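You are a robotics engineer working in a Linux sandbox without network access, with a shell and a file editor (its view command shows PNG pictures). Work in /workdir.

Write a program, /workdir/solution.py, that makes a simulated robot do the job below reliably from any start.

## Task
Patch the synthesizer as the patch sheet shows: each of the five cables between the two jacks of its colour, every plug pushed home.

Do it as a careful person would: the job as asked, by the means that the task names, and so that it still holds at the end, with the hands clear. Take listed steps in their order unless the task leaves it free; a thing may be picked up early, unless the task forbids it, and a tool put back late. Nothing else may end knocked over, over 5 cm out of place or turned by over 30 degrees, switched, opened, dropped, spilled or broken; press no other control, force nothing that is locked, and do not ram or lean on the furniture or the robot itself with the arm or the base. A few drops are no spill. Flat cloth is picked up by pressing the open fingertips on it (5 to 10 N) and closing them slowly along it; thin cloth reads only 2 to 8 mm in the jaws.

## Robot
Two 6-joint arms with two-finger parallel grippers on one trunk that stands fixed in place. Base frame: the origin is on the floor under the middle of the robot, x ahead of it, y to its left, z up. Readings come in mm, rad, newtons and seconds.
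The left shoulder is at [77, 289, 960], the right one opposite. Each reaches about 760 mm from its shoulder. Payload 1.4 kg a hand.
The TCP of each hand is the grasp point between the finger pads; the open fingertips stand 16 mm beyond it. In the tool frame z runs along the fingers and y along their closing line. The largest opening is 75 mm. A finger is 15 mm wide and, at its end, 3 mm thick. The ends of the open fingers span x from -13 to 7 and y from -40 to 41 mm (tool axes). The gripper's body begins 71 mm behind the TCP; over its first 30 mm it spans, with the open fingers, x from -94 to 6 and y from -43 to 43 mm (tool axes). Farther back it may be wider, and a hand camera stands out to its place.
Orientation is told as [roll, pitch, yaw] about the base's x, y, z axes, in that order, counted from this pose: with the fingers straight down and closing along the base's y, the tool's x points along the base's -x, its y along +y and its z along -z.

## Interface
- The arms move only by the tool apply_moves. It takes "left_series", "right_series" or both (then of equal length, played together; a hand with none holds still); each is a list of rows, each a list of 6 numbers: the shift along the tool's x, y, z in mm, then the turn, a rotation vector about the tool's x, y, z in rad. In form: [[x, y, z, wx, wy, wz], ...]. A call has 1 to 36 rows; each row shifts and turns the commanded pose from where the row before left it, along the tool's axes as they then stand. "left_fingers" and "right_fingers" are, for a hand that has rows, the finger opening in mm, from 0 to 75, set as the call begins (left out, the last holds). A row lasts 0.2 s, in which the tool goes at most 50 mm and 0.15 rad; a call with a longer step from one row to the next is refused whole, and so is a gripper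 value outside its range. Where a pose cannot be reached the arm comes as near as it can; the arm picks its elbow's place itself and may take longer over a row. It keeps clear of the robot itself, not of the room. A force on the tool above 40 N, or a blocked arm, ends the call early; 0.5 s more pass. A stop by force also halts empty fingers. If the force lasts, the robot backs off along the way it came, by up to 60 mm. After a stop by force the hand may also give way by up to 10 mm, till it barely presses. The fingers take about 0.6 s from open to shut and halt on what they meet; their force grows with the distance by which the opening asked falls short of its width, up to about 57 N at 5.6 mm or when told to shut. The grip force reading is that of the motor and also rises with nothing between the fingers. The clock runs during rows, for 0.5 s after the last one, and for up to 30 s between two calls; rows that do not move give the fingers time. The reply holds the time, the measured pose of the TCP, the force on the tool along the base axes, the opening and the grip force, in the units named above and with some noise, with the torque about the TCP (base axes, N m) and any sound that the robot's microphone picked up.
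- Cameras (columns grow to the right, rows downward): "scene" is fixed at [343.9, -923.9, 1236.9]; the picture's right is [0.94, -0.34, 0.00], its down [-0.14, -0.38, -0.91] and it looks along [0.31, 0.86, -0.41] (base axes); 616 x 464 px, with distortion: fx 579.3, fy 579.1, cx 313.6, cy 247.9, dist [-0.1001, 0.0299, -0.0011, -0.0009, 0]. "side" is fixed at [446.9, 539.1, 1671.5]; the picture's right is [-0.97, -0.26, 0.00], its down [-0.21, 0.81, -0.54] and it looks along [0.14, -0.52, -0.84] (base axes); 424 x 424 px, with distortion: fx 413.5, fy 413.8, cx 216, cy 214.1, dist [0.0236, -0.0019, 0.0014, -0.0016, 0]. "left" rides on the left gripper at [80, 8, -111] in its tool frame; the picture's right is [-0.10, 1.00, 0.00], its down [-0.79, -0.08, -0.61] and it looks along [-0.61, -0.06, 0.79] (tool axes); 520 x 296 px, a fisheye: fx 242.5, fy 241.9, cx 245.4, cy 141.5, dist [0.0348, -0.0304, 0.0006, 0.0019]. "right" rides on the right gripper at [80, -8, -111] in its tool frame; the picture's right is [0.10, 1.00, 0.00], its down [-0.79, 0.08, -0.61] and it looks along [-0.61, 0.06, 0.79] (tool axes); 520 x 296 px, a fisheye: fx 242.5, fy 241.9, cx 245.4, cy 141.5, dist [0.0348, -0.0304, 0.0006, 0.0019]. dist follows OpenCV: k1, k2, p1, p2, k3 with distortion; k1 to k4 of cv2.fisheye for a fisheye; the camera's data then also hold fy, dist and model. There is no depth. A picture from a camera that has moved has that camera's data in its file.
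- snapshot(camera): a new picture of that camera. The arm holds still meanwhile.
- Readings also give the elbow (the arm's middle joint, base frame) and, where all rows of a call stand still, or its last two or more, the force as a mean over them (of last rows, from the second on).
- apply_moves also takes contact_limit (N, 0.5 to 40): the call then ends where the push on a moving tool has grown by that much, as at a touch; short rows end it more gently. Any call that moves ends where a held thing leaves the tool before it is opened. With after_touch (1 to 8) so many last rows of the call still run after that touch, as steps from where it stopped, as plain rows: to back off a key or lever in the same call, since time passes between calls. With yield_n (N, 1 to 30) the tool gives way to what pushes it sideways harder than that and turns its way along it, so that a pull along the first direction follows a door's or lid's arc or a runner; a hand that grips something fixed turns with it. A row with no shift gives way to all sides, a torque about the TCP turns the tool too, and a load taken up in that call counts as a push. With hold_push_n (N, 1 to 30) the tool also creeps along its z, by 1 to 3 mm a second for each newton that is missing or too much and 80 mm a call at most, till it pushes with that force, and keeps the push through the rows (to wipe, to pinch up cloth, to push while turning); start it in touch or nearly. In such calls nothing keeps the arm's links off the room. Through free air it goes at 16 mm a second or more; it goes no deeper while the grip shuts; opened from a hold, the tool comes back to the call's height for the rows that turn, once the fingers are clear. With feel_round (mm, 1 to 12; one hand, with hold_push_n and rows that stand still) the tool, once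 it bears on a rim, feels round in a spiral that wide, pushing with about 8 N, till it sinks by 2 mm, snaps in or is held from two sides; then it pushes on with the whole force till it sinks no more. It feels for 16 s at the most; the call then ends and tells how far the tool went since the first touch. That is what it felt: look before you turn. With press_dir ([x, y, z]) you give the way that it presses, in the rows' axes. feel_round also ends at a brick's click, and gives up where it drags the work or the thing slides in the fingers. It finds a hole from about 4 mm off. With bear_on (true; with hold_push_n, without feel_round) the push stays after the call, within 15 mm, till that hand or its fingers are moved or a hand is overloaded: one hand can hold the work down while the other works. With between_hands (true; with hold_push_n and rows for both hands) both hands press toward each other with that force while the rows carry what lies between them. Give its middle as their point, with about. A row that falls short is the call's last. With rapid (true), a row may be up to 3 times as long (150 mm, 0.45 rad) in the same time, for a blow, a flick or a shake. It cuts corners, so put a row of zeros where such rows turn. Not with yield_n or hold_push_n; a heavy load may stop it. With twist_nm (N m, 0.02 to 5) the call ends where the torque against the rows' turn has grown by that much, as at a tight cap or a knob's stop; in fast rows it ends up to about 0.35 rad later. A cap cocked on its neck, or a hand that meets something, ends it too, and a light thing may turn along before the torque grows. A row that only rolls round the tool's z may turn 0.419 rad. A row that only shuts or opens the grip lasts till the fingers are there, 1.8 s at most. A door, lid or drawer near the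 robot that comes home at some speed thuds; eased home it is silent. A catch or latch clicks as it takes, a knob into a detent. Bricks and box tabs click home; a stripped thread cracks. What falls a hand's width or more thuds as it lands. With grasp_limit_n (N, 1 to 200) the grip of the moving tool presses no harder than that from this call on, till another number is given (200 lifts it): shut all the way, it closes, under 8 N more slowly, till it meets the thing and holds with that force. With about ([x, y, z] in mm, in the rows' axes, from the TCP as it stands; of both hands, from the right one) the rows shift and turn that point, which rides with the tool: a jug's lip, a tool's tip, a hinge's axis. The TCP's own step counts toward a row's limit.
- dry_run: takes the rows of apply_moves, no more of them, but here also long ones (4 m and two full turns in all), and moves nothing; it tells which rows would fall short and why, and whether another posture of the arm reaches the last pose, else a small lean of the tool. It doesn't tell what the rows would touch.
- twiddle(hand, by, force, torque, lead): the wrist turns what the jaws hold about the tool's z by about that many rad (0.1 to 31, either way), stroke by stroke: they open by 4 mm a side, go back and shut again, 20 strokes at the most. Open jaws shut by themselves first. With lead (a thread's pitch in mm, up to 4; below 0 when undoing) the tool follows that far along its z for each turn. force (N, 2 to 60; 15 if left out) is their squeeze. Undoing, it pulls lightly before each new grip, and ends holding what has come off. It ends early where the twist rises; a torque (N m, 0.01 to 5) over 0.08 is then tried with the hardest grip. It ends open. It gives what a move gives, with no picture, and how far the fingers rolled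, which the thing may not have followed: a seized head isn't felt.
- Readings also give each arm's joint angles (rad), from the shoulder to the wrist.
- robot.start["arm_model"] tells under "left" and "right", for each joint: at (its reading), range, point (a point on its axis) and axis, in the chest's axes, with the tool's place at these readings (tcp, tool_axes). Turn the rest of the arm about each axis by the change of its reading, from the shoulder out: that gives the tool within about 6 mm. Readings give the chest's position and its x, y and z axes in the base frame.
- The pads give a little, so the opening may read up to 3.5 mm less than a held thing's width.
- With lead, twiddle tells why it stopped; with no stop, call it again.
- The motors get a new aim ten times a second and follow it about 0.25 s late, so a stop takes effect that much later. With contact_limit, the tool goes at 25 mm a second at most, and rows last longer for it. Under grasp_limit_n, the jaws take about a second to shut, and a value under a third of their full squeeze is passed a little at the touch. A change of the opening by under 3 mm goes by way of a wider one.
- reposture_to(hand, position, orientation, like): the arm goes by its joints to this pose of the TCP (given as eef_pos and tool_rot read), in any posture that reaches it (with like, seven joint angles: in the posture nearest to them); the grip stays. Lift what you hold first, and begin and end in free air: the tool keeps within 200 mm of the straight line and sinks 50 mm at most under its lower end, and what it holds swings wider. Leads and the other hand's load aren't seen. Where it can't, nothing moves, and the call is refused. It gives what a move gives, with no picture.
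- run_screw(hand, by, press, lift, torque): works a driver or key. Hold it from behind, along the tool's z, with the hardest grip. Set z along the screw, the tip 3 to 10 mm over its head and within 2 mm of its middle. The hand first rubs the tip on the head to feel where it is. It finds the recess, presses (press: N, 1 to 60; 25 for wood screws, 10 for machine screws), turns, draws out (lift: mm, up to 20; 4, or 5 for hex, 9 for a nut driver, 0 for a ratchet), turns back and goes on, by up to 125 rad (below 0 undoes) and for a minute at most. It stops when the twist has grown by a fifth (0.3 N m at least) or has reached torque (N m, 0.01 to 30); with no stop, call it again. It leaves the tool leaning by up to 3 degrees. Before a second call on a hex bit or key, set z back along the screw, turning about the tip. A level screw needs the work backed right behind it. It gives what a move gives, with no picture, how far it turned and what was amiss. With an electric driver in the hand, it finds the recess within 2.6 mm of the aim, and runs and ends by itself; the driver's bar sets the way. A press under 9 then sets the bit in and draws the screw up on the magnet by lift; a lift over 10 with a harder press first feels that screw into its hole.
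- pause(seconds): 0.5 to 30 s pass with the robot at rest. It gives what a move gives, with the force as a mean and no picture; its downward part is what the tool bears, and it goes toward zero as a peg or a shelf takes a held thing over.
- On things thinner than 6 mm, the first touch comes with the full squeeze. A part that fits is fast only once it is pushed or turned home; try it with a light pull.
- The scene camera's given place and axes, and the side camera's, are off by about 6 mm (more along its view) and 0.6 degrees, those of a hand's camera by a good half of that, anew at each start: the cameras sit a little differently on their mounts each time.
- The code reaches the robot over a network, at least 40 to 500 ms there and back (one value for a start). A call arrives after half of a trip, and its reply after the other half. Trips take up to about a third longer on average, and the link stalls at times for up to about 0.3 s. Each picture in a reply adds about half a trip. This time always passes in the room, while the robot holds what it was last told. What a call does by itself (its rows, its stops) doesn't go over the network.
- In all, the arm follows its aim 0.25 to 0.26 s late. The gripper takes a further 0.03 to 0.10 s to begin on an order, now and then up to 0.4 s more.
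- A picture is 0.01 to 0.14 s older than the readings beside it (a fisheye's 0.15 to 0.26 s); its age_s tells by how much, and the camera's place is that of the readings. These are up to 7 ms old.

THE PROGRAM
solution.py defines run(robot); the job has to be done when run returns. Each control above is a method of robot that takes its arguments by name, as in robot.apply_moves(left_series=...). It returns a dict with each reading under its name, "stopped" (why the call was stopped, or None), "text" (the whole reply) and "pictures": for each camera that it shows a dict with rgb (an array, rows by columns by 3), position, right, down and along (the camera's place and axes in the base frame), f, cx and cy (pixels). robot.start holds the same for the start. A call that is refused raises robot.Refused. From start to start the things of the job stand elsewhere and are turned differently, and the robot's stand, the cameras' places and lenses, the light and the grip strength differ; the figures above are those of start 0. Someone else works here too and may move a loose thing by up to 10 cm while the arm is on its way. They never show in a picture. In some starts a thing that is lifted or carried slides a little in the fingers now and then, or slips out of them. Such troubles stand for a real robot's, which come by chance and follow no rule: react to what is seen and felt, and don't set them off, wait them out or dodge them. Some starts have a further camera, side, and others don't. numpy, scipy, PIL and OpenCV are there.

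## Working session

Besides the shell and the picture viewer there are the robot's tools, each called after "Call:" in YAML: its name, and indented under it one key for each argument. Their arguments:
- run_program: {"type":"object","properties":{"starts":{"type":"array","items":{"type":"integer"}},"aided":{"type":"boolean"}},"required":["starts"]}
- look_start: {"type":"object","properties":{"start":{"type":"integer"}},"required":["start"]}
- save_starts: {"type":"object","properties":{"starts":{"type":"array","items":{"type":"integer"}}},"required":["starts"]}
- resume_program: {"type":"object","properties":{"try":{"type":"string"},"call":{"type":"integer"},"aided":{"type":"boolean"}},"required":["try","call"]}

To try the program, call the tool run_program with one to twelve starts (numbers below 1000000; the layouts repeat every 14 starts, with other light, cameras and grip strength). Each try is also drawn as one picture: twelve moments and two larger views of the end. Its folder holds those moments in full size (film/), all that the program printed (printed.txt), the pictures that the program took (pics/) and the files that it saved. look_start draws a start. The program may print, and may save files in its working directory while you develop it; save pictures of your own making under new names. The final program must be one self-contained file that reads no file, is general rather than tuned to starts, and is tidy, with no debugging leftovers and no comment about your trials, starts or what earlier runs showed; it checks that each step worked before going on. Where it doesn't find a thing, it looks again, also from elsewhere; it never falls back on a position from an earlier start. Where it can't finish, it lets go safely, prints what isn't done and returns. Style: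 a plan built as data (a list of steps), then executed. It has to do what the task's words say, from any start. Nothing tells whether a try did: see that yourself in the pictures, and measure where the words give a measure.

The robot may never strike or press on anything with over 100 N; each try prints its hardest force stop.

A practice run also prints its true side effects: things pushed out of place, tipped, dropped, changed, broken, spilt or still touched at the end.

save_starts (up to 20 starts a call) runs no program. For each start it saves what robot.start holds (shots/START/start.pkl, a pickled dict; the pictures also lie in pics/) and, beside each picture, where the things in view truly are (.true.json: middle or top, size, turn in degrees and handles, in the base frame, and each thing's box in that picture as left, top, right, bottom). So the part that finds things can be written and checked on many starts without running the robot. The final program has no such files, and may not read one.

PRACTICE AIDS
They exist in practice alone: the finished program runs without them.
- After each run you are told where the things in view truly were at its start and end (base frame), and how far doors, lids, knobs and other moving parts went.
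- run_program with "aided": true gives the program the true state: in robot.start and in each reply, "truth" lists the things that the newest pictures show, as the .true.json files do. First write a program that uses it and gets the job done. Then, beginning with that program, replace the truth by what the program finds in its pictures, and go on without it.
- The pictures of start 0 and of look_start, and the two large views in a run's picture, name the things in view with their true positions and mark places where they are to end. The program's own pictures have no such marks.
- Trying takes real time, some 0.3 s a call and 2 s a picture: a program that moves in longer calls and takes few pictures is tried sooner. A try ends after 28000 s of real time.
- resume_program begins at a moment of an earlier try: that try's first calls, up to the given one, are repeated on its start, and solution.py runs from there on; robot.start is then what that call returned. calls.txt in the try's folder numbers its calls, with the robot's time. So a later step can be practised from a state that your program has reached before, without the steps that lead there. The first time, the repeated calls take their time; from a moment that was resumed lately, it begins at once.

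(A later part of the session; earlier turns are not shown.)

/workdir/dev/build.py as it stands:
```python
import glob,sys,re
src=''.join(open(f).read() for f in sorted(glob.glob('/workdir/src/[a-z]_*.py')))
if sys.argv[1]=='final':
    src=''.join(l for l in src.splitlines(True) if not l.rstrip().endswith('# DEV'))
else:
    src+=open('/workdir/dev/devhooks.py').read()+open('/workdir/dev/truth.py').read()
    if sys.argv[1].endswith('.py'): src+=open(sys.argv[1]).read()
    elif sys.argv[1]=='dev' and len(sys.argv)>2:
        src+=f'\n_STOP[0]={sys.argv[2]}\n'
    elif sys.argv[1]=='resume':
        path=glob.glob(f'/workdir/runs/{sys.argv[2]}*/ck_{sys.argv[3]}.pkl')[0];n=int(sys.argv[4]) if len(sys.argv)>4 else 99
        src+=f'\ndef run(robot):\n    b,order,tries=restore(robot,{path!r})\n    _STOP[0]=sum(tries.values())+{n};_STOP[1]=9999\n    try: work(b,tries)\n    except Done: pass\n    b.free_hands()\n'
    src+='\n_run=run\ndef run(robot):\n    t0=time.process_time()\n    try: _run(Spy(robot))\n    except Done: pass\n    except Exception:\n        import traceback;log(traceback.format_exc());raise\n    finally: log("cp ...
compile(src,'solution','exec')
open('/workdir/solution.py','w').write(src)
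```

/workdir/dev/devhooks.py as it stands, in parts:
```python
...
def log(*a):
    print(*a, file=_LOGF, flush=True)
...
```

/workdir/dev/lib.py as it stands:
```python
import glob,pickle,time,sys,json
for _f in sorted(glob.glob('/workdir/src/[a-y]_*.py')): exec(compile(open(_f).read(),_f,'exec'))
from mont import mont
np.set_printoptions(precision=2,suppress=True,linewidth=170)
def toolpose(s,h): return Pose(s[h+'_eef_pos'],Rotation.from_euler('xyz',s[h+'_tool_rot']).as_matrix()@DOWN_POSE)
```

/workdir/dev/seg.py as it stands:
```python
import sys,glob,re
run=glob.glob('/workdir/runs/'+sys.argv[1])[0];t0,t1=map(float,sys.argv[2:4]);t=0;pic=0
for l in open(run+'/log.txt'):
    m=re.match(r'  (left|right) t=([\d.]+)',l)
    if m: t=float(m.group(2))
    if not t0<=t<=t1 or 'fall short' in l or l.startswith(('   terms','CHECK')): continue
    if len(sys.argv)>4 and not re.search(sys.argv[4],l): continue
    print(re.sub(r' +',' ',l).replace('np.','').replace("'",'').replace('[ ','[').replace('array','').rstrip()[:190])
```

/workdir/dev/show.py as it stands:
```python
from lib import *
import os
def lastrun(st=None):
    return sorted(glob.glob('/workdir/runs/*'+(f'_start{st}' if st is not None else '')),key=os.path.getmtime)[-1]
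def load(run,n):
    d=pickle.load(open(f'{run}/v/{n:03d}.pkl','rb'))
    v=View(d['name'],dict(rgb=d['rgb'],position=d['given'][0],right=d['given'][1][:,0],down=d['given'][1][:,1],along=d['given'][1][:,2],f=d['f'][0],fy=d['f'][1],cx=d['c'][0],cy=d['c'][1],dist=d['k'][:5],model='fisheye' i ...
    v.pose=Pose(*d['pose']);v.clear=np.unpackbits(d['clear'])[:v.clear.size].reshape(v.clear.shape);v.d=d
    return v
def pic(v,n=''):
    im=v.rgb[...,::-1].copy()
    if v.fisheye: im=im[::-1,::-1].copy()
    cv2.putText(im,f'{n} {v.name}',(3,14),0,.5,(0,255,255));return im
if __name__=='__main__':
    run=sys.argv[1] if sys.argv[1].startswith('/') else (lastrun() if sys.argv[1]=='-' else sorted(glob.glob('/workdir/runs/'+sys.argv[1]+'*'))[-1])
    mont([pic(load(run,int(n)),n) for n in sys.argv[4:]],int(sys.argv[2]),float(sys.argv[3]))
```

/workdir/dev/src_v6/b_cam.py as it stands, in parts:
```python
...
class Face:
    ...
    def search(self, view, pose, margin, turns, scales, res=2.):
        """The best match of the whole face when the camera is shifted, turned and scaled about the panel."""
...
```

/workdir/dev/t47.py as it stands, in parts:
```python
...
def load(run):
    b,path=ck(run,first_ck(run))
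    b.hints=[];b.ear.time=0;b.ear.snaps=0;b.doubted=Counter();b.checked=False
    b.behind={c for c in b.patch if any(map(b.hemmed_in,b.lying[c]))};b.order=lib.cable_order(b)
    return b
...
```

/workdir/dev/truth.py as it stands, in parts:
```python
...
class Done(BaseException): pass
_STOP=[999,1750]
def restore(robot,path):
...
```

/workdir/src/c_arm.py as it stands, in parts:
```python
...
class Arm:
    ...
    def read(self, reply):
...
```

```bash
cd /workdir/dev; sed -i 's/    b.hints=\[\];b.ear.time=0/    b.__dict__.setdefault("staged",{c:[] for c in COLOURS});b.hints=[];b.ear.time=0/' t47.py; ls -d ../runs/017*; (timeout 500 python t49.py 22 2>&1 | cut -c1-150 | grep -v "grasp " > /tmp/a.txt &  timeout 500 python t49.py 26 2>&1 | cut -c1-150 | grep -v "grasp " > /tmp/b.txt; wait); cat /tmp/a.txt /tmp/b.txt
```

```text
../runs/017_start14
../runs/017_start15
../runs/017_start17
../runs/017_start18
../runs/017_start19
../runs/017_start20
../runs/017_start21
../runs/017_start22
../runs/017_start23
../runs/017_start24
../runs/017_start25
../runs/017_start26
== layout 8
   the purple cable out from behind the synthesizer
   a green plug into OUT jack 5
    TAKE left [ -53. -218.] lean 70 bite 6.0
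   a blue plug into IN jack 5
    TAKE right [ -53. -313.] lean 65 bite 6.0
   a blue plug into OUT jack 4
    TAKE left [ -53. -357.] lean 65 bite 6.0
   a green plug into IN jack 4
    TAKE left [ -53. -262.] lean 70 bite 6.0
   a purple plug into IN jack 6
      turn right at [ 177.  -240.   -45.5] heading 105 rise 0 roll 0 lean 110 room 35 to 60 cost 6.1
      turn right at [ 197.  -240.   -45.5] heading 105 rise 0 roll 0 lean 110 room 15 to 60 cost 6.3
      haul left at [  37.  -277.   -45.5] heading -0 rise 0 roll 0 lean 140 room 19 other [  37. -347.] cost 5.1
      haul right at [  39.5 -366.3  -45.5] heading -30 rise 0 roll 0 lean 110 room 46 other [  74.5 -305.7] cost 5.1
      haul left at [  37.  -277.   -45.5] heading -0 rise 0 roll 0 lean 140 room 19 other [  37. -347.] cost 5.1
      haul right at [  39.5 -366.3  -45.5] heading -30 rise 0 roll 0 lean 110 room 46 other [  74.5 -305.7] cost 5.1
    TAKE right [165. -78.] lean 110 bite 6.0
    time 10
   a purple plug into IN jack 6
    TAKE right [  74.5 -305.7] lean 60 bite 6.0
   a purple plug into OUT jack 3
    TAKE right [  39.5 -366.3] lean 65 bite 6.0
   a yellow plug into OUT jack 1
      turn left at [ -3.  144.   15.6] heading 135 rise -35 roll 0 lean 130 room 52 to 50 cost 3.8
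      turn left at [ -3.  144.   10.5] heading 135 rise -20 roll 0 lean 110 room 33 to 50 cost 3.5
    TAKE left [-53. 218.] lean 130 bite 6.0
   a yellow plug into IN jack 1
      turn left at [-43. 240. -41.] heading 165 rise -20 roll 0 lean 110 room 29 to 55 cost 4.7
    TAKE left [-53. 262.] lean 110 bite 6.0
   a red plug into OUT jack 2
      turn left at [-43.  264.  -32.2] heading 165 rise -48 roll 0 lean 130 room 56 to 55 cost 6.2
      turn left at [-63.  240.  -32.2] heading 150 rise -48 roll 0 lean 140 room 33 to 55 cost 7.6
    TAKE left [-53. 313.] lean 130 bite 6.0
   a red plug into IN jack 3
      turn left at [-63.  240.  -32.2] heading 165 rise -48 roll 0 lean 140 room 32 to 50 cost 7.2
    TAKE left [-53. 357.] lean 140 bite 5.2
== layout 12
   the purple cable out from behind the synthesizer
    time 6
   a green plug into OUT jack 5
      turn right at [ -43. -144.    6.] heading 60 rise 0 roll 0 lean 130 room 16 to 60 cost 3.1
      turn right at [ -23. -120.    6.] heading -120 rise 0 roll 0 lean 120 room 17 to 60 cost 3.3
    TAKE right [ -53. -218.] lean 130 bite 6.0
   a blue plug into IN jack 5
      turn right at [-43.   -0.   15.6] heading -135 rise -35 roll 0 lean 130 room 52 to 50 cost 8.0
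      turn right at [-43.   -0.   19.3] heading -135 rise -48 roll 0 lean 140 room 66 to 50 cost 9.4
      stage right at [ -63.  -312.   -45.5] heading -15 rise 0 roll 0 lean 140 room 29 cost 10.8
    TAKE right [ -53. -313.] lean 130 bite 6.0
   a blue plug into OUT jack 4
      turn right at [-43.  48.   6.] heading 45 rise 0 roll 0 lean 140 room 17 to 65 cost 6.7
    TAKE right [ -53. -357.] lean 140 bite 5.2
   a green plug into IN jack 4
      turn right at [ -43.  -144.    19.3] heading -150 rise -48 roll 0 lean 120 room 57 to 50 cost 5.6
    TAKE right [ -53. -262.] lean 120 bite 6.0
   a purple plug into IN jack 6
      stage left at [-43. 144.   6.] heading 0 rise 0 roll 0 lean -40 room 17 cost 8.5
      haul right at [ -47.7 -312.7  -27.2] heading -45 rise 60 roll 0 lean 70 room 58 other [   1.7 -263.3] cost 10.7
      haul right at [ -47.7 -312.7  -27.2] heading -45 rise 60 roll 0 lean 70 room 58 other [   1.7 -263.3] cost 10.7
    TAKE right [165. -78.] lean 70 bite 3.1
    time 24
   a purple plug into IN jack 6
      turn right at [  17.  -144.    19.3] heading -150 rise -48 roll 0 lean 120 room 52 to 50 cost 6.3
      turn right at [  17.  -144.    19.3] heading -150 rise -48 roll 0 lean 120 room 52 to 50 cost 5.7
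    TAKE right [   1.7 -263.3] lean 120 bite 6.0
   a purple plug into OUT jack 3
      turn right at [ -63.  -264.   -35.9] heading -165 rise -35 roll 0 lean 120 room 53 to 50 cost 5.7
    TAKE right [ -47.7 -312.7] lean 120 bite 6.0
   a yellow plug into OUT jack 1
    TAKE right [-53. 218.] lean 70 bite 6.0
   a yellow plug into IN jack 1
    TAKE left [-53. 262.] lean 65 bite 6.0
   a red plug into OUT jack 2
    TAKE left [-53. 313.] lean 60 bite 6.0
   a red plug into IN jack 3
    TAKE left [-53. 357.] lean 60 bite 6.0
```

```bash
cd /workdir; sed -i 's/^_STOP=\[999,1750\]/_STOP=[999,3300]/' dev/truth.py; python dev/build.py dev; cat dev/brief.py
```

```text
import sys,glob,re
run=glob.glob('/workdir/runs/'+sys.argv[1])[0];steps=sys.argv[2:]
on=not steps;t=0
for l in open(run+'/log.txt'):
    m=re.match(r'  (left|right) t=([\d.]+)',l)
    if m: t=m.group(2);continue
    m=re.match(r'\[pic (\d+)',l)
    if m: pic=m.group(1);continue
    if l.startswith('CHECKPOINT'): on=not steps or l.split()[2] in steps
    if 'fall short' in l or 'heard: snap' in l and not steps: continue
    if not on or l.startswith(('look','    ','   terms','push','mouth','sheet','errors','rms','search')): continue
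    if not steps and not l.startswith(('===','TROUBLE','   TEXT','stage','haul','turn','MOVED','POPPED','REVIEWED','pinch','lane','drag','regrip','DRIFT','cpu','Trace')): continue
    l=re.sub(r' +',' ',l).replace('np.','').replace("'",'').replace('[ ','[')
    l=l.replace('========= a ','== ').replace(' plug into ',' ').replace(' jack ','')
    print(f'{float(t):.0f}s p{pic}',l.rstrip()[:230])
```

Call:
run_program:
  starts: [50,68,43,52]
  aided: true

```text
start 50: the program ran to its end; ended at 3353 s after 1524 calls; force stops 1, the hardest at 40 N; side effects: none; picture: runs/022_start50/film.png
truly, at the start (base frame, mm): red patch cable middle [737.0, 301.0, 746.0]; red patch plug middle [675.0, 393.0, 750.0], turned -134.0 degrees; red patch plug middle [644.0, 361.0, 750.0], turned -134.0 degrees; yellow patch cable middle [671.0, 233.0, 746.0]; yellow patch plug middle [608.0, 325.0, 750.0], turned -134.0 degrees; yellow patch plug middle [578.0, 293.0, 750.0], turned -134.0 degrees; green patch cable middle [337.0, -111.0, 746.0]; green patch plug middle [274.0, -20.0, 750.0], turned -134.0 degrees; green patch plug middle [244.0, -51.0, 750.0], turned -134.0 degrees; blue patch cable middle [271.0, -179.0, 746.0]; blue patch plug middle [208.0, -88.0, 750.0], turned -134.0 degrees; blue patch plug middle [177.0, -119.0, 750.0], turned -134.0 degrees; purple patch cable middle [618.0, -10.0, 746.0]; purple patch plug middle [527.0, -72.0, 750.0], turned -44.0 degrees; purple patch plug middle [558.0, -103.0, 750.0], turned -44.0 degrees; desk synthesizer middle [465.0, 99.0, 777.0], turned -134.0 degrees
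truly, at the end (base frame, mm): red patch cable middle [737.0, 301.0, 746.0]; red patch plug middle [675.0, 393.0, 750.0], turned -134.0 degrees; red patch plug middle [644.0, 361.0, 750.0], turned -134.0 degrees; yellow patch cable middle [531.0, 151.0, 822.0]; yellow patch plug middle [514.0, 214.0, 806.0], turned -92.0 degrees; yellow patch plug middle [548.0, 183.0, 807.0], turned -161.0 degrees; green patch cable middle [382.0, -53.0, 791.0]; green patch plug middle [418.0, 42.0, 806.0], turned -130.0 degrees; green patch plug middle [241.0, -45.0, 751.0], turned -104.0 degrees; blue patch cable middle [463.0, 48.0, 809.0]; blue patch plug middle [384.0, 72.0, 806.0], turned -105.0 degrees; blue patch plug middle [451.0, 55.0, 804.0], turned -51.0 degrees; purple patch cable middle [433.0, 29.0, 838.0]; purple patch plug middle [483.0, 112.0, 807.0], turned 88.0 degrees; purple patch plug middle [352.0, 37.0, 807.0], turned -110.0 degrees; orange band t-shirt middle [441.0, -472.0, 771.0], its own corners (two of the hem, then the upper outer ends) [[496.0, -528.0, 737.0], [438.0, -484.0, 737.0], [473.0, -373.0, 736.0], [421.0, -569.0, 736.0]], the middle of its top edge [392.0, -404.0, 740.0], 19% lying open
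a blue plug into OUT jack 4: the pin does not find the jack
a blue plug into OUT jack 4: the plug sits too badly in the hand to reach its jack
a blue plug into OUT jack 4: the left arm cannot reach its way
a blue plug into OUT jack 4: the left arm cannot reach its way
a blue plug into OUT jack 4: the left arm cannot reach its way
a purple plug into IN jack 6: the right arm was stopped: out of reach
a blue plug into OUT jack 4: the plug sits too badly in the hand to reach its jack
a blue plug into OUT jack 4: the plug sits too badly in the hand to reach its jack
a blue plug into OUT jack 4: the plug sits too badly in the hand to reach its jack
a blue plug into OUT jack 4: the plug sits too badly in the hand to reach its jack
a blue plug into OUT jack 4: the plug has slipped
a yellow plug into OUT jack 1: the plug sits too badly in the hand to reach its jack
a yellow plug into IN jack 1: the plug sits too badly in the hand to reach its jack
a blue plug into OUT jack 4: the plug does not stand in its jack
a blue plug into OUT jack 4: the left arm was stopped: stopped in row 3 (left hand): the held thing left the tool; the commanded pose is now the measured one
a blue plug into OUT jack 4: the plug's body is not in the jaws (they read 3.4 mm)
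a blue plug into OUT jack 4: the plug has slipped
a blue plug into OUT jack 4: the plug's body is not in the jaws (they read 0.6 mm)

start 68: the program ran to its end; ended at 3440 s after 1855 calls; force stops 0; side effects: none; picture: runs/022_start68/film.png
truly, at the start (base frame, mm): red patch cable middle [269.0, 182.0, 746.0]; red patch plug middle [176.0, 121.0, 750.0], turned -45.0 degrees; red patch plug middle [207.0, 90.0, 750.0], turned -45.0 degrees; yellow patch cable middle [336.0, 115.0, 746.0]; yellow patch plug middle [244.0, 54.0, 750.0], turned -45.0 degrees; yellow patch plug middle [275.0, 23.0, 750.0], turned -45.0 degrees; green patch cable middle [675.0, -224.0, 746.0]; green patch plug middle [583.0, -285.0, 750.0], turned -45.0 degrees; green patch plug middle [614.0, -317.0, 750.0], turned -45.0 degrees; blue patch cable middle [742.0, -291.0, 746.0]; blue patch plug middle [650.0, -353.0, 750.0], turned -45.0 degrees; blue patch plug middle [681.0, -384.0, 750.0], turned -45.0 degrees; purple patch cable middle [578.0, 59.0, 746.0]; purple patch plug middle [639.0, -34.0, 750.0], turned 45.0 degrees; purple patch plug middle [671.0, -3.0, 750.0], turned 45.0 degrees; desk synthesizer middle [468.0, -92.0, 777.0], turned -45.0 degrees
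truly, at the end (base frame, mm): red patch cable middle [269.0, 182.0, 746.0]; red patch plug middle [176.0, 122.0, 750.0], turned -45.0 degrees; red patch plug middle [207.0, 90.0, 750.0], turned -46.0 degrees; yellow patch cable middle [419.0, 1.0, 828.0]; yellow patch plug middle [339.0, -32.0, 806.0], turned -105.0 degrees; yellow patch plug middle [381.0, -13.0, 806.0], turned 175.0 degrees; green patch cable middle [535.0, -262.0, 779.0]; green patch plug middle [461.0, -187.0, 806.0], turned -35.0 degrees; green patch plug middle [519.0, -374.0, 666.0], turned 61.0 degrees; blue patch cable middle [400.0, -177.0, 820.0]; blue patch plug middle [419.0, -207.0, 806.0], turned -98.0 degrees; blue patch plug middle [441.0, -144.0, 806.0], turned 82.0 degrees; purple patch cable middle [471.0, -154.0, 872.0]; purple patch plug middle [421.0, -100.0, 807.0], turned -10.0 degrees; purple patch plug middle [439.0, -250.0, 806.0], turned 82.0 degrees; teal band t-shirt middle [448.0, 478.0, 771.0], its own corners (two of the hem, then the upper outer ends) [[391.0, 423.0, 737.0], [435.0, 481.0, 737.0], [546.0, 447.0, 736.0], [350.0, 499.0, 736.0]], the middle of its top edge [515.0, 528.0, 740.0], 19% lying open
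a green plug into OUT jack 5: the plug sits too badly in the hand to reach its jack
a blue plug into IN jack 5: the right arm cannot reach its way
a blue plug into OUT jack 4: the pin does not find the jack
a green plug into IN jack 4: the plug sits too badly in the hand to reach its jack
a green plug into IN jack 4: no loose green plug is in sight
a green plug into IN jack 4: no loose green plug is in sight
a green plug into IN jack 4: no loose green plug is in sight
a green plug into IN jack 4: no loose green plug is in sight
a green plug into IN jack 4: no loose green plug is in sight
a green plug into IN jack 4: no loose green plug is in sight
a green plug into IN jack 4: no loose green plug is in sight
a green plug into IN jack 4: no loose green plug is in sight
a yellow plug into OUT jack 1: the plug has slipped
a yellow plug into OUT jack 1: the plug does not stand in its jack
a green plug into IN jack 4: no loose green plug is in sight
a green plug into IN jack 4: no loose green plug is in sight
a green plug into IN jack 4: no loose green plug is in sight

start 43: the program ran to its end; ended at 1601 s after 970 calls; force stops 0; side effects: none; picture: runs/022_start43/film.png
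truly, at the start (base frame, mm): red patch cable middle [579.0, 285.0, 746.0]; red patch plug middle [470.0, 307.0, 750.0], turned -90.0 degrees; red patch plug middle [470.0, 263.0, 750.0], turned -90.0 degrees; yellow patch cable middle [579.0, 190.0, 746.0]; yellow patch plug middle [470.0, 212.0, 750.0], turned -90.0 degrees; yellow patch plug middle [470.0, 168.0, 750.0], turned -90.0 degrees; green patch cable middle [579.0, -290.0, 746.0]; green patch plug middle [470.0, -268.0, 750.0], turned -90.0 degrees; green patch plug middle [470.0, -312.0, 750.0], turned -90.0 degrees; blue patch cable middle [579.0, -385.0, 746.0]; blue patch plug middle [470.0, -363.0, 750.0], turned -90.0 degrees; blue patch plug middle [470.0, -407.0, 750.0], turned -90.0 degrees; purple patch cable middle [710.0, -21.0, 746.0]; purple patch plug middle [688.0, -130.0, 750.0], turned 0.0 degrees; purple patch plug middle [732.0, -130.0, 750.0], turned 0.0 degrees; desk synthesizer middle [525.0, -50.0, 777.0], turned -90.0 degrees
truly, at the end (base frame, mm): red patch cable middle [505.0, 58.0, 855.0]; red patch plug middle [477.0, -26.0, 806.0], turned -144.0 degrees; red patch plug middle [524.0, 22.0, 806.0], turned -84.0 degrees; yellow patch cable middle [533.0, 122.0, 870.0]; yellow patch plug middle [478.0, 70.0, 806.0], turned -150.0 degrees; yellow patch plug middle [524.0, 70.0, 806.0], turned -84.0 degrees; green patch cable middle [516.0, -106.0, 909.0]; green patch plug middle [523.0, -122.0, 806.0], turned -85.0 degrees; green patch plug middle [478.0, -74.0, 810.0], turned -34.0 degrees; blue patch cable middle [494.0, -103.0, 827.0]; blue patch plug middle [478.0, -122.0, 806.0], turned -86.0 degrees; blue patch plug middle [524.0, -74.0, 807.0], turned -168.0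 degrees; purple patch cable middle [546.0, -78.0, 833.0]; purple patch plug middle [478.0, -170.0, 807.0], turned -59.0 degrees; purple patch plug middle [523.0, -26.0, 806.0], turned -58.0 degrees
a blue plug into OUT jack 4: the pin does not find the jack
a green plug into IN jack 4: the plug does not snap in
All plugs are home.

start 52: the program ran to its end; ended at 3370 s after 1750 calls; force stops 1, the hardest at 40 N; side effects: none; picture: runs/022_start52/film.png
truly, at the start (base frame, mm): red patch cable middle [562.0, 393.0, 746.0]; red patch plug middle [452.0, 409.0, 750.0], turned -87.0 degrees; red patch plug middle [455.0, 365.0, 750.0], turned -87.0 degrees; yellow patch cable middle [568.0, 299.0, 746.0]; yellow patch plug middle [458.0, 314.0, 750.0], turned -87.0 degrees; yellow patch plug middle [460.0, 270.0, 750.0], turned -87.0 degrees; green patch cable middle [595.0, -180.0, 746.0]; green patch plug middle [485.0, -165.0, 750.0], turned -87.0 degrees; green patch plug middle [488.0, -209.0, 750.0], turned -87.0 degrees; blue patch cable middle [600.0, -275.0, 746.0]; blue patch plug middle [491.0, -260.0, 750.0], turned -87.0 degrees; blue patch plug middle [493.0, -304.0, 750.0], turned -87.0 degrees; purple patch cable middle [711.0, 95.0, 746.0]; purple patch plug middle [695.0, -14.0, 750.0], turned 3.0 degrees; purple patch plug middle [739.0, -12.0, 750.0], turned 3.0 degrees
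truly, at the end (base frame, mm): red patch cable middle [556.0, 221.0, 828.0]; red patch plug middle [456.0, 299.0, 752.0], turned -126.0 degrees; red patch plug middle [521.0, 128.0, 806.0], turned -85.0 degrees; yellow patch cable middle [548.0, 212.0, 845.0]; yellow patch plug middle [473.0, 173.0, 806.0], turned -139.0 degrees; yellow patch plug middle [519.0, 176.0, 807.0], turned -91.0 degrees; green patch cable middle [547.0, -41.0, 835.0]; green patch plug middle [530.0, -16.0, 806.0], turned -96.0 degrees; green patch plug middle [481.0, 29.0, 806.0], turned -47.0 degrees; blue patch cable middle [473.0, -12.0, 819.0]; blue patch plug middle [483.0, -19.0, 806.0], turned -92.0 degrees; blue patch plug middle [527.0, 32.0, 807.0], turned 176.0 degrees; purple patch cable middle [567.0, -83.0, 829.0]; purple patch plug middle [555.0, -46.0, 802.0], turned -98.0 degrees; purple patch plug middle [533.0, -75.0, 805.0], turned 173.0 degrees
a blue plug into OUT jack 4: the plug has slipped
a blue plug into OUT jack 4: the plug does not stand in its jack
a purple plug into IN jack 6: the plug sits too badly in the hand to reach its jack
a purple plug into IN jack 6: the right arm cannot reach its way
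a purple plug into OUT jack 3: no loose purple plug is in sight
a purple plug into OUT jack 3: no loose purple plug is in sight
a purple plug into OUT jack 3: no loose purple plug is in sight
a purple plug into OUT jack 3: no loose purple plug is in sight
a purple plug into OUT jack 3: no loose purple plug is in sight
a purple plug into OUT jack 3: no loose purple plug is in sight
a purple plug into OUT jack 3: no loose purple plug is in sight
a purple plug into IN jack 6: the plug does not stand in its jack
a purple plug into IN jack 6: the plug sits too badly in the hand to reach its jack
a purple plug into IN jack 6: the plug's body is not in the jaws (they read 14.5 mm)
a purple plug into OUT jack 3: the left arm was stopped: stopped in row 4 (left hand): the force on the tool passed its limit at 40 N (the readings are from after the stop); the commanded pose is now the measured one
a purple plug into IN jack 6: the plug does not stand in its jack
a purple plug into OUT jack 3: the right arm was stopped: stopped in row 5 (right hand): the held thing left the tool; the commanded pose is now the measured one
a purple plug into IN jack 6: the plug does not stand in its jack
a purple plug into IN jack 6: the plug's body is not in the jaws (they read 0.0 mm)
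a purple plug into IN jack 6: the plug's body is not in the jaws (they read 0.0 mm)
```

```bash
cd /workdir; python dev/brief.py 022_start43 | cut -c1-170; python dev/brief.py 022_start52 | cut -c1-170 | head -70
```

```text
94s p18 ========= the purple cable out from behind the synthesizer
94s p18 haul left at [-53.9 422.2 -54.5] heading 15 rise 0 roll 0 lean 100 room 39 other [-72.1 489.8] cost 18.5
117s p20 haul right at [-12.1 -513.8 -54.5] heading -15 rise 0 roll 0 lean 140 room 12 other [6.1 -446.2] cost 9.2
117s p20 haul right at [-0.5 -510.3 -54.5] heading -30 rise 0 roll 0 lean 130 room 36 other [34.5 -449.7] cost 9.2
175s p26 ========= the purple cable out from behind the synthesizer
175s p26 haul left at [-53.9 422.2 -54.5] heading 15 rise 0 roll 0 lean 100 room 39 other [-72.1 489.8] cost 18.5
187s p28 == green OUT5
248s p35 regrip [0.3 0.4 -0.3]
258s p35 == blue IN5
326s p44 regrip [0.4 1.8 0.2]
338s p44 == blue OUT4
346s p46 turn right at [-23. -0. 15.6] heading 150 rise -35 roll 0 lean 120 room 49 to 50 cost 5.8
525s p68 TROUBLE the pin does not find the
537s p68 stage right at [-3. -312. -45.5] heading 90 rise 0 roll 0 lean 84 room 31 cost 9.5
562s p69 == blue OUT4
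644s p78 == green IN4
721s p86 regrip [0.5 1.7 0.4]
737s p86 regrip [0.6 0.9 -0.6]
754s p86 regrip [1.4 1. 0.2]
790s p89 TROUBLE the plug does not snap in
797s p89 == green IN4
851s p92 regrip [1.4 1.1 0.5]
866s p92 == purple IN6
877s p94 turn right at [-3. -360. -45.5] heading -90 rise 0 roll 0 lean 100 room 48 to 65 cost 3.2
948s p101 regrip [1.2 1.8 -0.2]
955s p101 == purple OUT3
1066s p116 == yellow OUT1
1141s p123 regrip [0.3 1.6 0.4]
1153s p123 == yellow IN1
1232s p132 regrip [0.2 0.7 1. ]
1244s p132 == red OUT2
1459s p157 regrip [-0.1 0.3 0.2]
1473s p157 == red IN3
1553s p165 == look at all plugs
1595s p170 REVIEWED [] {(IN, 0): float64(-0.6018899824481423), (IN, 2): float64(-0.9820721036699069), (IN, 3): float64(1.2802645341412244), (IN, 4): float64(-4.6593208480
1601s p170 cpu 234.95460551500003
83s p18 ========= the purple cable out from behind the synthesizer
83s p18 haul left at [34.5 449.7 -54.5] heading 30 rise 0 roll 0 lean 100 room 45 other [-0.5 510.3] cost 20.1
105s p20 haul left at [12. -120. 6.] heading 90 rise 0 roll 0 lean -40 room 13 other [-58. -120.] cost 13.0
105s p20 haul right at [-0.5 -510.3 -54.5] heading -30 rise 0 roll 0 lean 130 room 36 other [34.5 -449.7] cost 9.2
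124s p22 pinch left at [193.3 102.2 -51.5] tilt 48 yaw -34 cost 2.4 room 7
124s p22 lane [array([-58., 72.]), array([12., 72.])] heading -90 yaw 3
161s p31 ========= the purple cable out from behind the synthesizer
161s p31 haul left at [34.5 449.7 -54.5] heading 30 rise 0 roll 0 lean 100 room 45 other [-0.5 510.3] cost 20.1
174s p33 haul left at [34.5 449.7 -54.5] heading 30 rise 0 roll 0 lean 100 room 45 other [-0.5 510.3] cost 20.1
174s p33 haul right at [-40.5 -510.3 -49.9] heading -30 rise 20 roll 0 lean 70 room 57 other [-5.5 -449.7] cost 10.1
174s p33 haul left at [-72.1 470.2 -54.5] heading -15 rise 0 roll 0 lean 80 room 40 other [-53.9 537.8] cost 20.3
174s p33 haul right at [-18.3 -576.7 -45.8] heading 45 rise 30 roll 0 lean -50 room 61 other [-67.7 -527.3] cost 12.1
238s p39 ========= the purple cable out from behind the synthesizer
238s p39 haul left at [34.5 449.7 -54.5] heading 30 rise 0 roll 0 lean 100 room 45 other [-0.5 510.3] cost 20.1
254s p42 DRIFT (float64(5.880745417314479), float64(3.5603802539960725)) 24
254s p42 == green OUT5
321s p50 == blue IN5
404s p60 == blue OUT4
412s p62 turn right at [-43. 0. 15.6] heading 150 rise -35 roll 0 lean 110 room 44 to 50 cost 5.9
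505s p70 regrip [-0.7 -0.2 -1.2]
505s p70 TROUBLE the plug has slipped
513s p70 == blue OUT4
535s p73 TROUBLE the plug does not stand in its
542s p73 == blue OUT4
561s p75 turn left at [-23. 72. 6.] heading -135 rise 0 roll 0 lean 110 room 16 to 55 cost 3.3
561s p75 stage left at [-23. 120. 6.] heading -105 rise 0 roll 0 lean 110 room 16 cost 7.5
602s p80 == blue OUT4
669s p88 == green IN4
680s p90 turn right at [-3. -312. -45.5] heading 90 rise 0 roll 0 lean 100 room 48 to 65 cost 3.4
752s p96 == purple IN6
769s p99 DRIFT (float64(13.322529613566225), float64(3.4112341193394755)) 14
807s p103 TROUBLE the plug sits too badly in the hand to reach its
825s p103 stage right at [-3. -432. -54.5] heading -105 rise 0 roll 0 lean 93 room 47 cost 3.1
838s p104 == purple IN6
846s p106 turn right at [-23. -360. -45.5] heading -75 rise 0 roll 0 lean 120 room 42 to 65 cost 3.4
956s p122 TROUBLE the right arm cannot reach its way
974s p122 stage right at [37. -336. -45.5] heading -105 rise 0 roll 0 lean 84 room 44 cost 3.0
988s p123 == purple IN6
1061s p131 == purple OUT3
1207s p154 TROUBLE no loose purple plug is in sight
1211s p154 == purple OUT3
1358s p177 TROUBLE no loose purple plug is in sight
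1364s p177 == purple OUT3
1493s p199 TROUBLE no loose purple plug is in sight
1498s p199 == yellow OUT1
1573s p207 == yellow IN1
1648s p214 == purple OUT3
1801s p235 TROUBLE no loose purple plug is in sight
1806s p235 == purple OUT3
1960s p257 TROUBLE no loose purple plug is in sight
1964s p257 == purple OUT3
2106s p278 TROUBLE no loose purple plug is in sight
2111s p278 == purple OUT3
2260s p299 TROUBLE no loose purple plug is in sight
2265s p299 == purple OUT3
2306s p306 stage left at [-63. -312. -40.9] heading -15 rise 20 roll 0 lean 140 room 19 cost 9.6
2340s p307  TEXT [heard: pop]
2390s p314 POPPED [(IN, 5)] {(IN, 0): float64(-0.30052541571183156), (IN, 3): float64(-1.069013663373653), (IN, 4): float64(-0.8753985182797805), (IN, 5): 99.0, (OUT, 0):
2390s p314 == purple IN6
2422s p318 TROUBLE the plug does not stand in its
2428s p318 == red OUT2
2503s p326 == purple IN6
2584s p335 TROUBLE the plug sits too badly in the hand to reach its
2597s p335 stage right at [-3. -312. -45.5] heading -90 rise 0 roll 0 lean 89 room 48 cost 3.1
2610s p336 == purple IN6
2626s p339 stage right at [-63. -456. -54.5] heading 75 rise 0 roll 0 lean -80 room 48 cost 7.2
2658s p342 == purple IN6
2696s p346 TROUBLE the plugs body is not in the jaws (they read 14.5 mm)
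2701s p346 == purple IN6
2786s p355 == purple OUT3
```

```bash
cd /workdir; cat > dev/t66.py <<'EOF'
import glob,re,sys
num=lambda s:[float(x) for x in re.findall(r'-?\d+\.?\d*(?:e[-+]?\d+)?',s)]
for f in sorted(glob.glob('/workdir/runs/'+sys.argv[1]+'*/log.txt')):
    L=open(f).read().splitlines();t=''
    for i,l in enumerate(L):
        if l.startswith('turn '): turns=(turns if L[i-1].startswith('    cheap') and 0 else [])+[l]
        if "'grasp_limit_n': 2}" in l:
            before=next((x for x in L[i::-1] if 'INHAND' in x),'');after=next((x for x in L[i:] if 'INHAND' in x),'')
            g=[re.search(r'g=([-\d.]+)',x).group(1) for x in L[i:i+5] if ' g=' in x]
            F=[num(x.split('F=')[1])[2] for x in L[i-1:i+5] if ' F=' in x]
            sd=next(x for x in L[i::-1] if x.startswith('set down'))
            print(f.split('/')[-2][-2:],l.split()[1],re.sub(r'\s+',' ',turns[-1][5:]).split('room')[0],'to',turns[-1].split(' to ')[1][:3],'| lean',before.split('lean')[1].split()[0],'->',after.split('lean')[1].split()[0],'tip',num(after)[:3],'g',g,'Fz',F,'dz',num(sd)[2])
EOF
python dev/t66.py 022 | cut -c1-260; python dev/t66.py 021 2>&1| cut -c1-260; grep -n "RESULT" -A3 runs/021*/log.txt | grep -v pic | cut -c1-160
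```

```text
43 t=373.6 right at [-23. -0. 15.6] heading 150 rise -35 roll 0 lean 120  to 50  | lean 124.7 -> 86.2 tip [28.1, 11.3, 14.8] g ['5.7', '4.9', '5.4', '57.3', '57.5'] Fz [2.6, 3.7, 6.1, 6.2, -0.9] dz 4.6
50 t=661.5 right at [ 177. -240. -45.5] heading 105 rise 0 roll 0 lean 110  to 60  | lean 114.5 -> 72.4 tip [26.4, 4.4, 18.9] g ['5.5', '5.8', '4.1', '51.1', '50.6'] Fz [0.3, 0.6, 2.8, 1.5, -0.8] dz 1.6
50 t=2500.9 left at [ -3. 144. 10.5] heading 150 rise -20 roll 0 lean 120  to 50  | lean 138.5 -> 82.1 tip [27.8, 0.5, 12.6] g ['5.9', '3.9', '4.6', '50.6', '50.9'] Fz [1.0, 3.9, 4.4, 4.8, -0.8] dz 4.4
50 t=2726.1 left at [-43. 240. -35.9] heading 165 rise -35 roll 0 lean 120  to 55  | lean 119.6 -> 79.0 tip [26.9, -8.9, 16.7] g ['5.5', '5.0', '4.1', '50.9', '50.9'] Fz [1.4, 4.3, 4.5, 5.5, -0.3] dz 1.9
52 t=438.2 right at [-43. 0. 15.6] heading 150 rise -35 roll 0 lean 110  to 50  | lean 112.3 -> 74.7 tip [29.1, 7.6, 19.3] g ['5.0', '5.1', '4.6', '52.7', '52.9'] Fz [1.6, 2.9, 3.8, 3.4, -1.7] dz 2.6
52 t=701.0 right at [ -3. -312. -45.5] heading 90 rise 0 roll 0 lean 100  to 65  | lean 104.6 -> 78.3 tip [30.1, 5.3, 15.8] g ['5.8', '5.1', '4.6', '53.4', '52.8'] Fz [3.6, 4.5, 3.4, 3.8, 0.5] dz -1.4
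68 t=129.5 right at [ -23. -120. 6.] heading -120 rise 0 roll 0 lean 120  to 55  | lean 139.8 -> 81.5 tip [26.6, -1.0, 11.1] g ['6.2', '4.0', '4.5', '53.7', '53.6'] Fz [0.5, 2.9, 3.9, 4.6, -1.4] dz 1.7
68 t=303.4 right at [ -43. -264. -32.2] heading -165 rise -48 roll 0 lean 130  to 55  | lean 130.4 -> 81.7 tip [25.8, -0.1, 13.6] g ['4.4', '4.4', '4.7', '53.8', '53.4'] Fz [1.9, 5.6, 5.7, 5.7, -1.4] dz 3.8
68 t=880.2 right at [ -43. -264. -32.2] heading -165 rise -48 roll 0 lean 130  to 55  | lean 128.1 -> 105.7 tip [32.0, 7.0, 0.6] g ['4.2', '5.4', '4.9', '54.2', '54.3'] Fz [1.8, 7.9, 5.9, 6.7, -0.1] dz 2.2
54 t=126.1 right at [-23. -72. 6.] heading -90 rise 0 roll 0 lean 120  to 75  | lean 121.8 -> 121.8 tip [21.5, 0.0, -3.1] g ['5.5', '6.0', '4.4'] Fz [2.1, 1.2, 3.9] dz -1.4
54 t=318.0 right at [ -23. -144. 6.] heading -120 rise 0 roll 0 lean 100  to 70  | lean 103.4 -> 103.1 tip [31.3, 0.8, -0.1] g ['5.7', '5.8', '5.7'] Fz [-0.3, 3.2, 3.2] dz -2.2
39:RESULT 2 2 119.99999999999999 75.0
41-   INHAND tip [27.1  0.8 12.1] model [30.   0.  19.2] lean 82.8 ERR [ 3.3 -2.9  6.3]
42-  right t=140.6 rows=27 at=[ 621.3 -329.9  811.2] err=[-0.5 -0.   1.6] F=[ 0.7 -0.5 -0.1] w=10.7 {} g=54.0 
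--
87:RESULT 4 3 140.0 70.0
89-   INHAND tip [25.5 -0.8 12.8] model [29.3  0.  22.1] lean 80.6 ERR [ 0.2 -6.8  7.4]
90-  right t=201.4 rows=32 at=[ 623.8 -326.6  811.5] err=[-1.5  0.6  0.3] F=[-3.2 -0.8 -0.3] w=10.8 {} g=54.0 
--
141:RESULT 1 2 140.0 75.0
143-   INHAND tip [-20.    1.6  -4.7] model [30.   0.  19.2] lean -116.1 ERR [ 38.6 -37.6  12.9]
144-  right t=266.7 rows=27 at=[ 621.  -328.4  810.2] err=[-0.8  1.6  0.6] F=[-2.6 -0.6  0.1] w=10.8 {} g=53.6 
--
200:RESULT 2 4 100.0 70.0
202-   INHAND tip [32.9  1.  13.4] model [29.3  0.  22.1] lean 81.0 ERR [-0.   0.6  9.5]
203-  right t=333.2 rows=32 at=[ 623.9 -326.   810. ] err=[-1.4  1.3 -1.2] F=[-5.1  0.3  0.5] w=10.7 {} g=53.8 
--
255:RESULT 6 4 110.0 70.0
257-   INHAND tip [-14.2  -0.2  -1.9] model [29.3  0.  22.1] lean -118.4 ERR [ 11.6 -47.7   8.3]
258-  right t=394.6 rows=32 at=[ 623.6 -325.7  811.9] err=[-1.7  1.6  0.7] F=[-0.9 -0.4 -0.8] w=10.7 {} g=54.0 
--
305:RESULT 1 3 80.0 75.0
307-   INHAND tip [33.6  0.7 18.2] model [30.   0.  19.2] lean 75.0 ERR [-1.9  2.8  1.8]
308-  right t=460.5 rows=27 at=[ 623.4 -328.   810.9] err=[1.5 2.  1.3] F=[ 0.9 -0.8  1.3] w=10.4 {} g=53.8 
```

```bash
cd /workdir; cat > dev/t67.py <<'EOF'
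import glob,re,sys
num=lambda s:[float(x) for x in re.findall(r'-?\d+\.?\d*(?:e[-+]?\d+)?',s)]
for f in sorted(glob.glob('/workdir/runs/'+sys.argv[1]+'*/log.txt')):
    L=open(f).read().splitlines();t=''
    for i,l in enumerate(L):
        if l.startswith('====='): step=' '.join(l.split()[2:3]+l.split()[-3::2])
        if l.startswith('turn '): turn=l
        if "_fingers': 16.5" in l:
            before=next((x for x in L[i::-1] if 'INHAND' in x),'');after=next((x for x in L[i:] if 'INHAND' in x or 'TROUBLE' in x),'')
            rf=next(x for x in L[i:] if x.startswith('refit'))
            print(f.split('/')[-2][-2:],step,l.split()[1],re.sub(r'\s+',' ',turn[5:]).split('room')[0],'to',turn.split(' to ')[1][:3],'| lean',before.split('lean')[1].split()[0],'->',(after.split('lean')[1].split()[0],num(after)[:3]) if 'lean' in after else after,rf.split('evid')[0])
EOF
python dev/t67.py 020 | cut -c1-230
```

```text
29 yellow IN 1 t=1160.6 left at [-63. 240. -45.5] heading -0 rise 0 roll 0 lean 100  to 75  | lean 106.7 -> ('78.0', [36.5, 0.2, 17.9]) refit by [4.  0.6 0.5] turn -18 
36 yellow OUT 1 t=1785.5 left at [-23. 144. 15.6] heading 150 rise -35 roll 0 lean 140  to 60  | lean 139.4 -> TROUBLE the plug's body is not in the jaws (they read 0.0 mm)  refit by [-7.3  3.7  2.9] turn -22 Traceback (most recent call last):
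  File "/workdir/dev/t67.py", line 10, in <module>
    rf=next(x for x in L[i:] if x.startswith('refit'))
StopIteration
```

```bash
cd /workdir; grep -n "purple plug into OUT" runs/022_start52/log.txt | head -3; python dev/seg.py 022_start52 985 1100 'LYING|INHAND|grasp |enter|push' | cut -c1-250 | head -30; cat dev/show.py | tail -15
```

```text
957:========= a purple plug into OUT jack 3
1191:========= a purple plug into OUT jack 3
1438:========= a purple plug into OUT jack 3
LYING purple [[36.1 -329.5 -45.4] head -115 rise -0 ev 1.6] TRUE [[42.8 -321.7 -44.6] head 69 rise -3, [13.1 -375.2 -45.5] head 66 rise 0]
grasp right lean 65 roll 0 skew 0 bite 6.0 direct True cost 1.4 room 22.2 open 28.0 deeper 0.2 clutter 0/249
 INHAND tip [-12.1 1.6 5.1] model [28.3 0. 21.3] lean -111.4 ERR [-13.6 -41.4 1. ]
 INHAND tip [29. -1. 27.8] model [30.6 1.1 23.6] lean 59.9 ERR [4.6 -1.9 -0.4]
 INHAND tip [4.8 9.6 40.5] model [30.6 1.1 23.6] lean 60.5 ERR [25.9 9.8 16.2]
 INHAND tip [29. -1. 27.8] model [30.8 0.5 23.8] lean 59.9 ERR [4.5 -1.4 -0.1]
 INHAND tip [4.6 9.6 40.8] model [30.8 0.5 23.8] lean 59.4 ERR [26. 10.4 16.5]
 INHAND tip [30.1 0.4 24.3] model [31.3 0.9 23.8] lean 68.0 ERR [0.9 -0.4 1. ]
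 INHAND tip [4.4 11.1 38.8] model [31.3 0.9 23.8] lean 62.9 ERR [23.2 11.2 19.9]
enter tip [-0.2 1.1 -6.6] [0.3 -0.1 2.5]
push 5 tip [-1.6 3.1 -10.1] [0.8 -0.9 5.7] 0
push 8 tip [-2. 3.3 -14.4] [2.4 -1. 6.9] 0
push 11 tip [-3.1 2.6 -18.7] [-0.5 -0.6 11.4] 1
LYING purple [] TRUE [[-45.4 -120.7 12.5] head 0 rise 90, [-23.5 -128.4 22.7] head -82 rise 37]
LYING purple [] TRUE [[-45.4 -120.7 12.5] head 0 rise 90, [-23.5 -128.4 22.7] head -82 rise 37]
import os
def lastrun(st=None):
    return sorted(glob.glob('/workdir/runs/*'+(f'_start{st}' if st is not None else '')),key=os.path.getmtime)[-1]
def load(run,n):
    d=pickle.load(open(f'{run}/v/{n:03d}.pkl','rb'))
    v=View(d['name'],dict(rgb=d['rgb'],position=d['given'][0],right=d['given'][1][:,0],down=d['given'][1][:,1],along=d['given'][1][:,2],f=d['f'][0],fy=d['f'][1],cx=d['c'][0],cy=d['c'][1],dist=d['k'][:5],model='fisheye' if d['fisheye'] else 'radial'))
    v.pose=Pose(*d['pose']);v.clear=np.unpackbits(d['clear'])[:v.clear.size].reshape(v.clear.shape);v.d=d
    return v
def pic(v,n=''):
    im=v.rgb[...,::-1].copy()
    if v.fisheye: im=im[::-1,::-1].copy()
    cv2.putText(im,f'{n} {v.name}',(3,14),0,.5,(0,255,255));return im
if __name__=='__main__':
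    run=sys.argv[1] if sys.argv[1].startswith('/') else (lastrun() if sys.argv[1]=='-' else sorted(glob.glob('/workdir/runs/'+sys.argv[1]+'*'))[-1])
    mont([pic(load(run,int(n)),n) for n in sys.argv[4:]],int(sys.argv[2]),float(sys.argv[3]))
```

```bash
cd /workdir/dev; grep -n "^\[pic" ../runs/022_start52/log.txt | awk '$2>=124 && $2<=136' | cut -c1-80; python show.py 022_start52 3 0.9 124 125 126 127 128 129 130 131 132 133 134 135
```

```text
880:[pic 124 right]
883:[pic 125 right]
890:[pic 126 right]
908:[pic 127 right]
915:[pic 128 right]
921:[pic 129 left]
928:[pic 130 left]
936:[pic 131 left]
959:[pic 132 right]
962:[pic 133 right]
983:[pic 134 right]
986:[pic 135 right]
995:[pic 136 right]
```

View /workdir/dev/m.png

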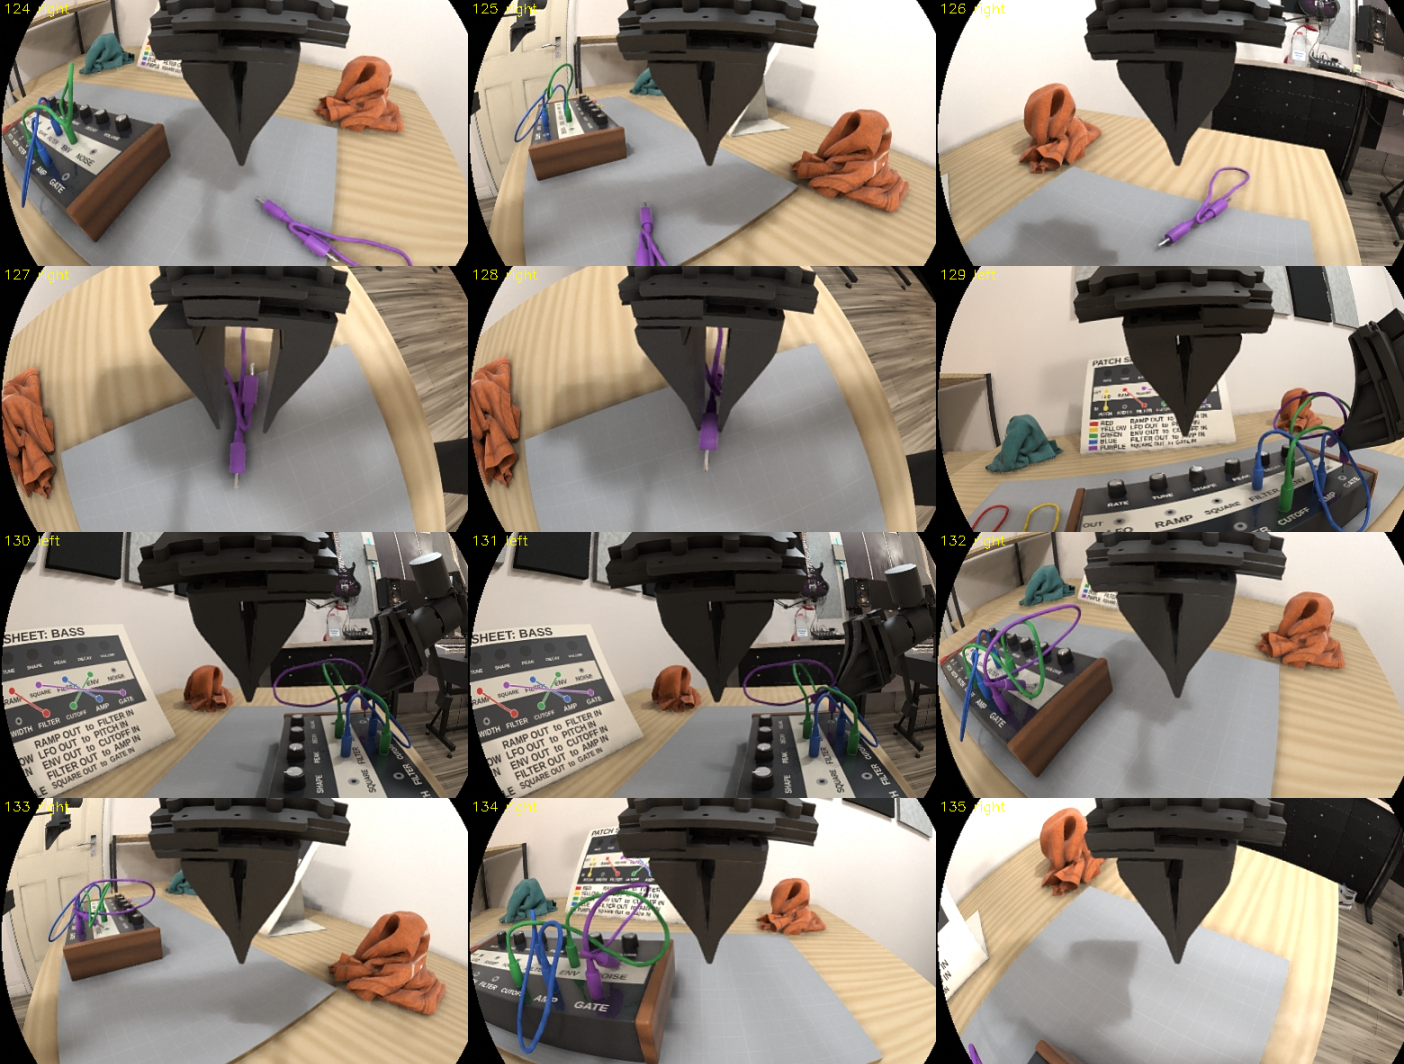

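```bash
cd /workdir; python dev/brief.py 022_start50 | cut -c1-150 | grep -v haul | head -64
```

```text
107s p18 ========= the purple cable out from behind the synthesizer
107s p18 == green OUT5
202s p25 == blue IN5
288s p32 regrip [0.9 0.7 1.1]
300s p32 == blue OUT4
587s p62 TROUBLE the pin does not find the
606s p62 stage right at [177. -264. -45.5] heading 135 rise 0 roll 0 lean 79 room 21 cost 8.0
628s p63 == blue OUT4
637s p65 turn right at [177. -240. -45.5] heading 105 rise 0 roll 0 lean 110 room 35 to 60 cost 4.1
689s p69 TROUBLE the plug sits too badly in the hand to reach its
730s p69 stage right at [17. -360. -45.5] heading 105 rise 0 roll 0 lean 67 room 24 cost 9.2
752s p70 == blue OUT4
834s p78 TROUBLE the left arm cannot reach its way
856s p78 stage left at [-3. -360. -45.5] heading 90 rise 0 roll 0 lean 86 room 46 cost 8.4
877s p79 == blue OUT4
961s p88 TROUBLE the left arm cannot reach its way
984s p88 stage left at [-3. -360. -45.5] heading 90 rise 0 roll 0 lean 83 room 43 cost 8.3
1005s p89 == blue OUT4
1096s p98 TROUBLE the left arm cannot reach its way
1116s p98 stage left at [-3. -360. -45.5] heading 90 rise 0 roll 0 lean 85 room 45 cost 8.3
1138s p99 == purple IN6
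1155s p101 turn right at [177. -240. -45.5] heading 105 rise 0 roll 0 lean 110 room 35 to 60 cost 6.2
1155s p101 turn right at [197. -240. -45.5] heading 105 rise 0 roll 0 lean 110 room 15 to 60 cost 6.3
1224s p107 == purple IN6
1235s p109 DRIFT (float64(10.975430529467198), float64(2.693148868344224)) 12
1364s p122 regrip [-0.2 1. 0.6]
1369s p122  TEXT ["right hand out of reach, approached as far as the arm can: row 1 (row 1: the arm would meet the robots body; short by 4.0 mm and 0.
1370s p122 TROUBLE the right arm was stopped: out of reach
1385s p122 == purple IN6
1456s p126 == purple OUT3
1544s p138 DRIFT (float64(12.47841576178769), float64(2.014851034071853)) 9
1662s p149 regrip [1.1 0.2 0.3]
1671s p149 == blue OUT4
1803s p161 TROUBLE the plug sits too badly in the hand to reach its
1827s p161 stage left at [-3. -312. -45.5] heading 90 rise 0 roll 0 lean 90 room 40 cost 8.5
1851s p162 == blue OUT4
1919s p168 TROUBLE the plug sits too badly in the hand to reach its
1942s p168 stage left at [-3. -312. -45.5] heading 90 rise 0 roll 0 lean 88 room 37 cost 8.5
1955s p168  TEXT [stopped in row 1 (left hand): the force on the tool passed its limit at 40 N (the readings are from after the stop); the commanded p
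1969s p168 == blue OUT4
2124s p182 TROUBLE the plug sits too badly in the hand to reach its
2146s p182 stage left at [-43. -312. -41.] heading 75 rise -20 roll 0 lean 96 room 18 cost 8.9
2170s p183 == blue OUT4
2233s p189 TROUBLE the plug sits too badly in the hand to reach its
2255s p189 stage left at [-3. -360. -45.5] heading 90 rise 0 roll 0 lean 65 room 21 cost 8.7
2282s p190 == blue OUT4
2442s p203 regrip [1.1 -0.1 0.7]
2442s p203 TROUBLE the plug has slipped
2452s p203 == yellow OUT1
2466s p205 turn left at [-3. 144. 19.3] heading 135 rise -48 roll 0 lean 140 room 67 to 50 cost 4.3
2466s p205 turn left at [-3. 144. 10.5] heading 150 rise -20 roll 0 lean 120 room 33 to 50 cost 3.6
2526s p209 TROUBLE the plug sits too badly in the hand to reach its
2543s p209 stage left at [-23. 120. 6.] heading 120 rise 0 roll 0 lean 64 room 17 cost 5.0
2559s p210 == yellow OUT1
2659s p218 regrip [0.9 0.1 0.5]
2671s p218 == yellow IN1
2685s p220 turn left at [-43. 240. -35.9] heading 165 rise -35 roll 0 lean 120 room 32 to 55 cost 5.1
2765s p225 TROUBLE the plug sits too badly in the hand to reach its
2782s p225 stage left at [-43. 48. 14.8] heading -135 rise 30 roll 90 lean 62 room 21 cost 17.3
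2817s p226 == yellow IN1
2917s p234 == blue OUT4
2941s p237 TROUBLE the plug does not stand in its
2949s p237 == blue OUT4
2975s p240  TEXT [stopped in row 3 (left hand): the held thing left the tool; the commanded pose is now the measured one]
```

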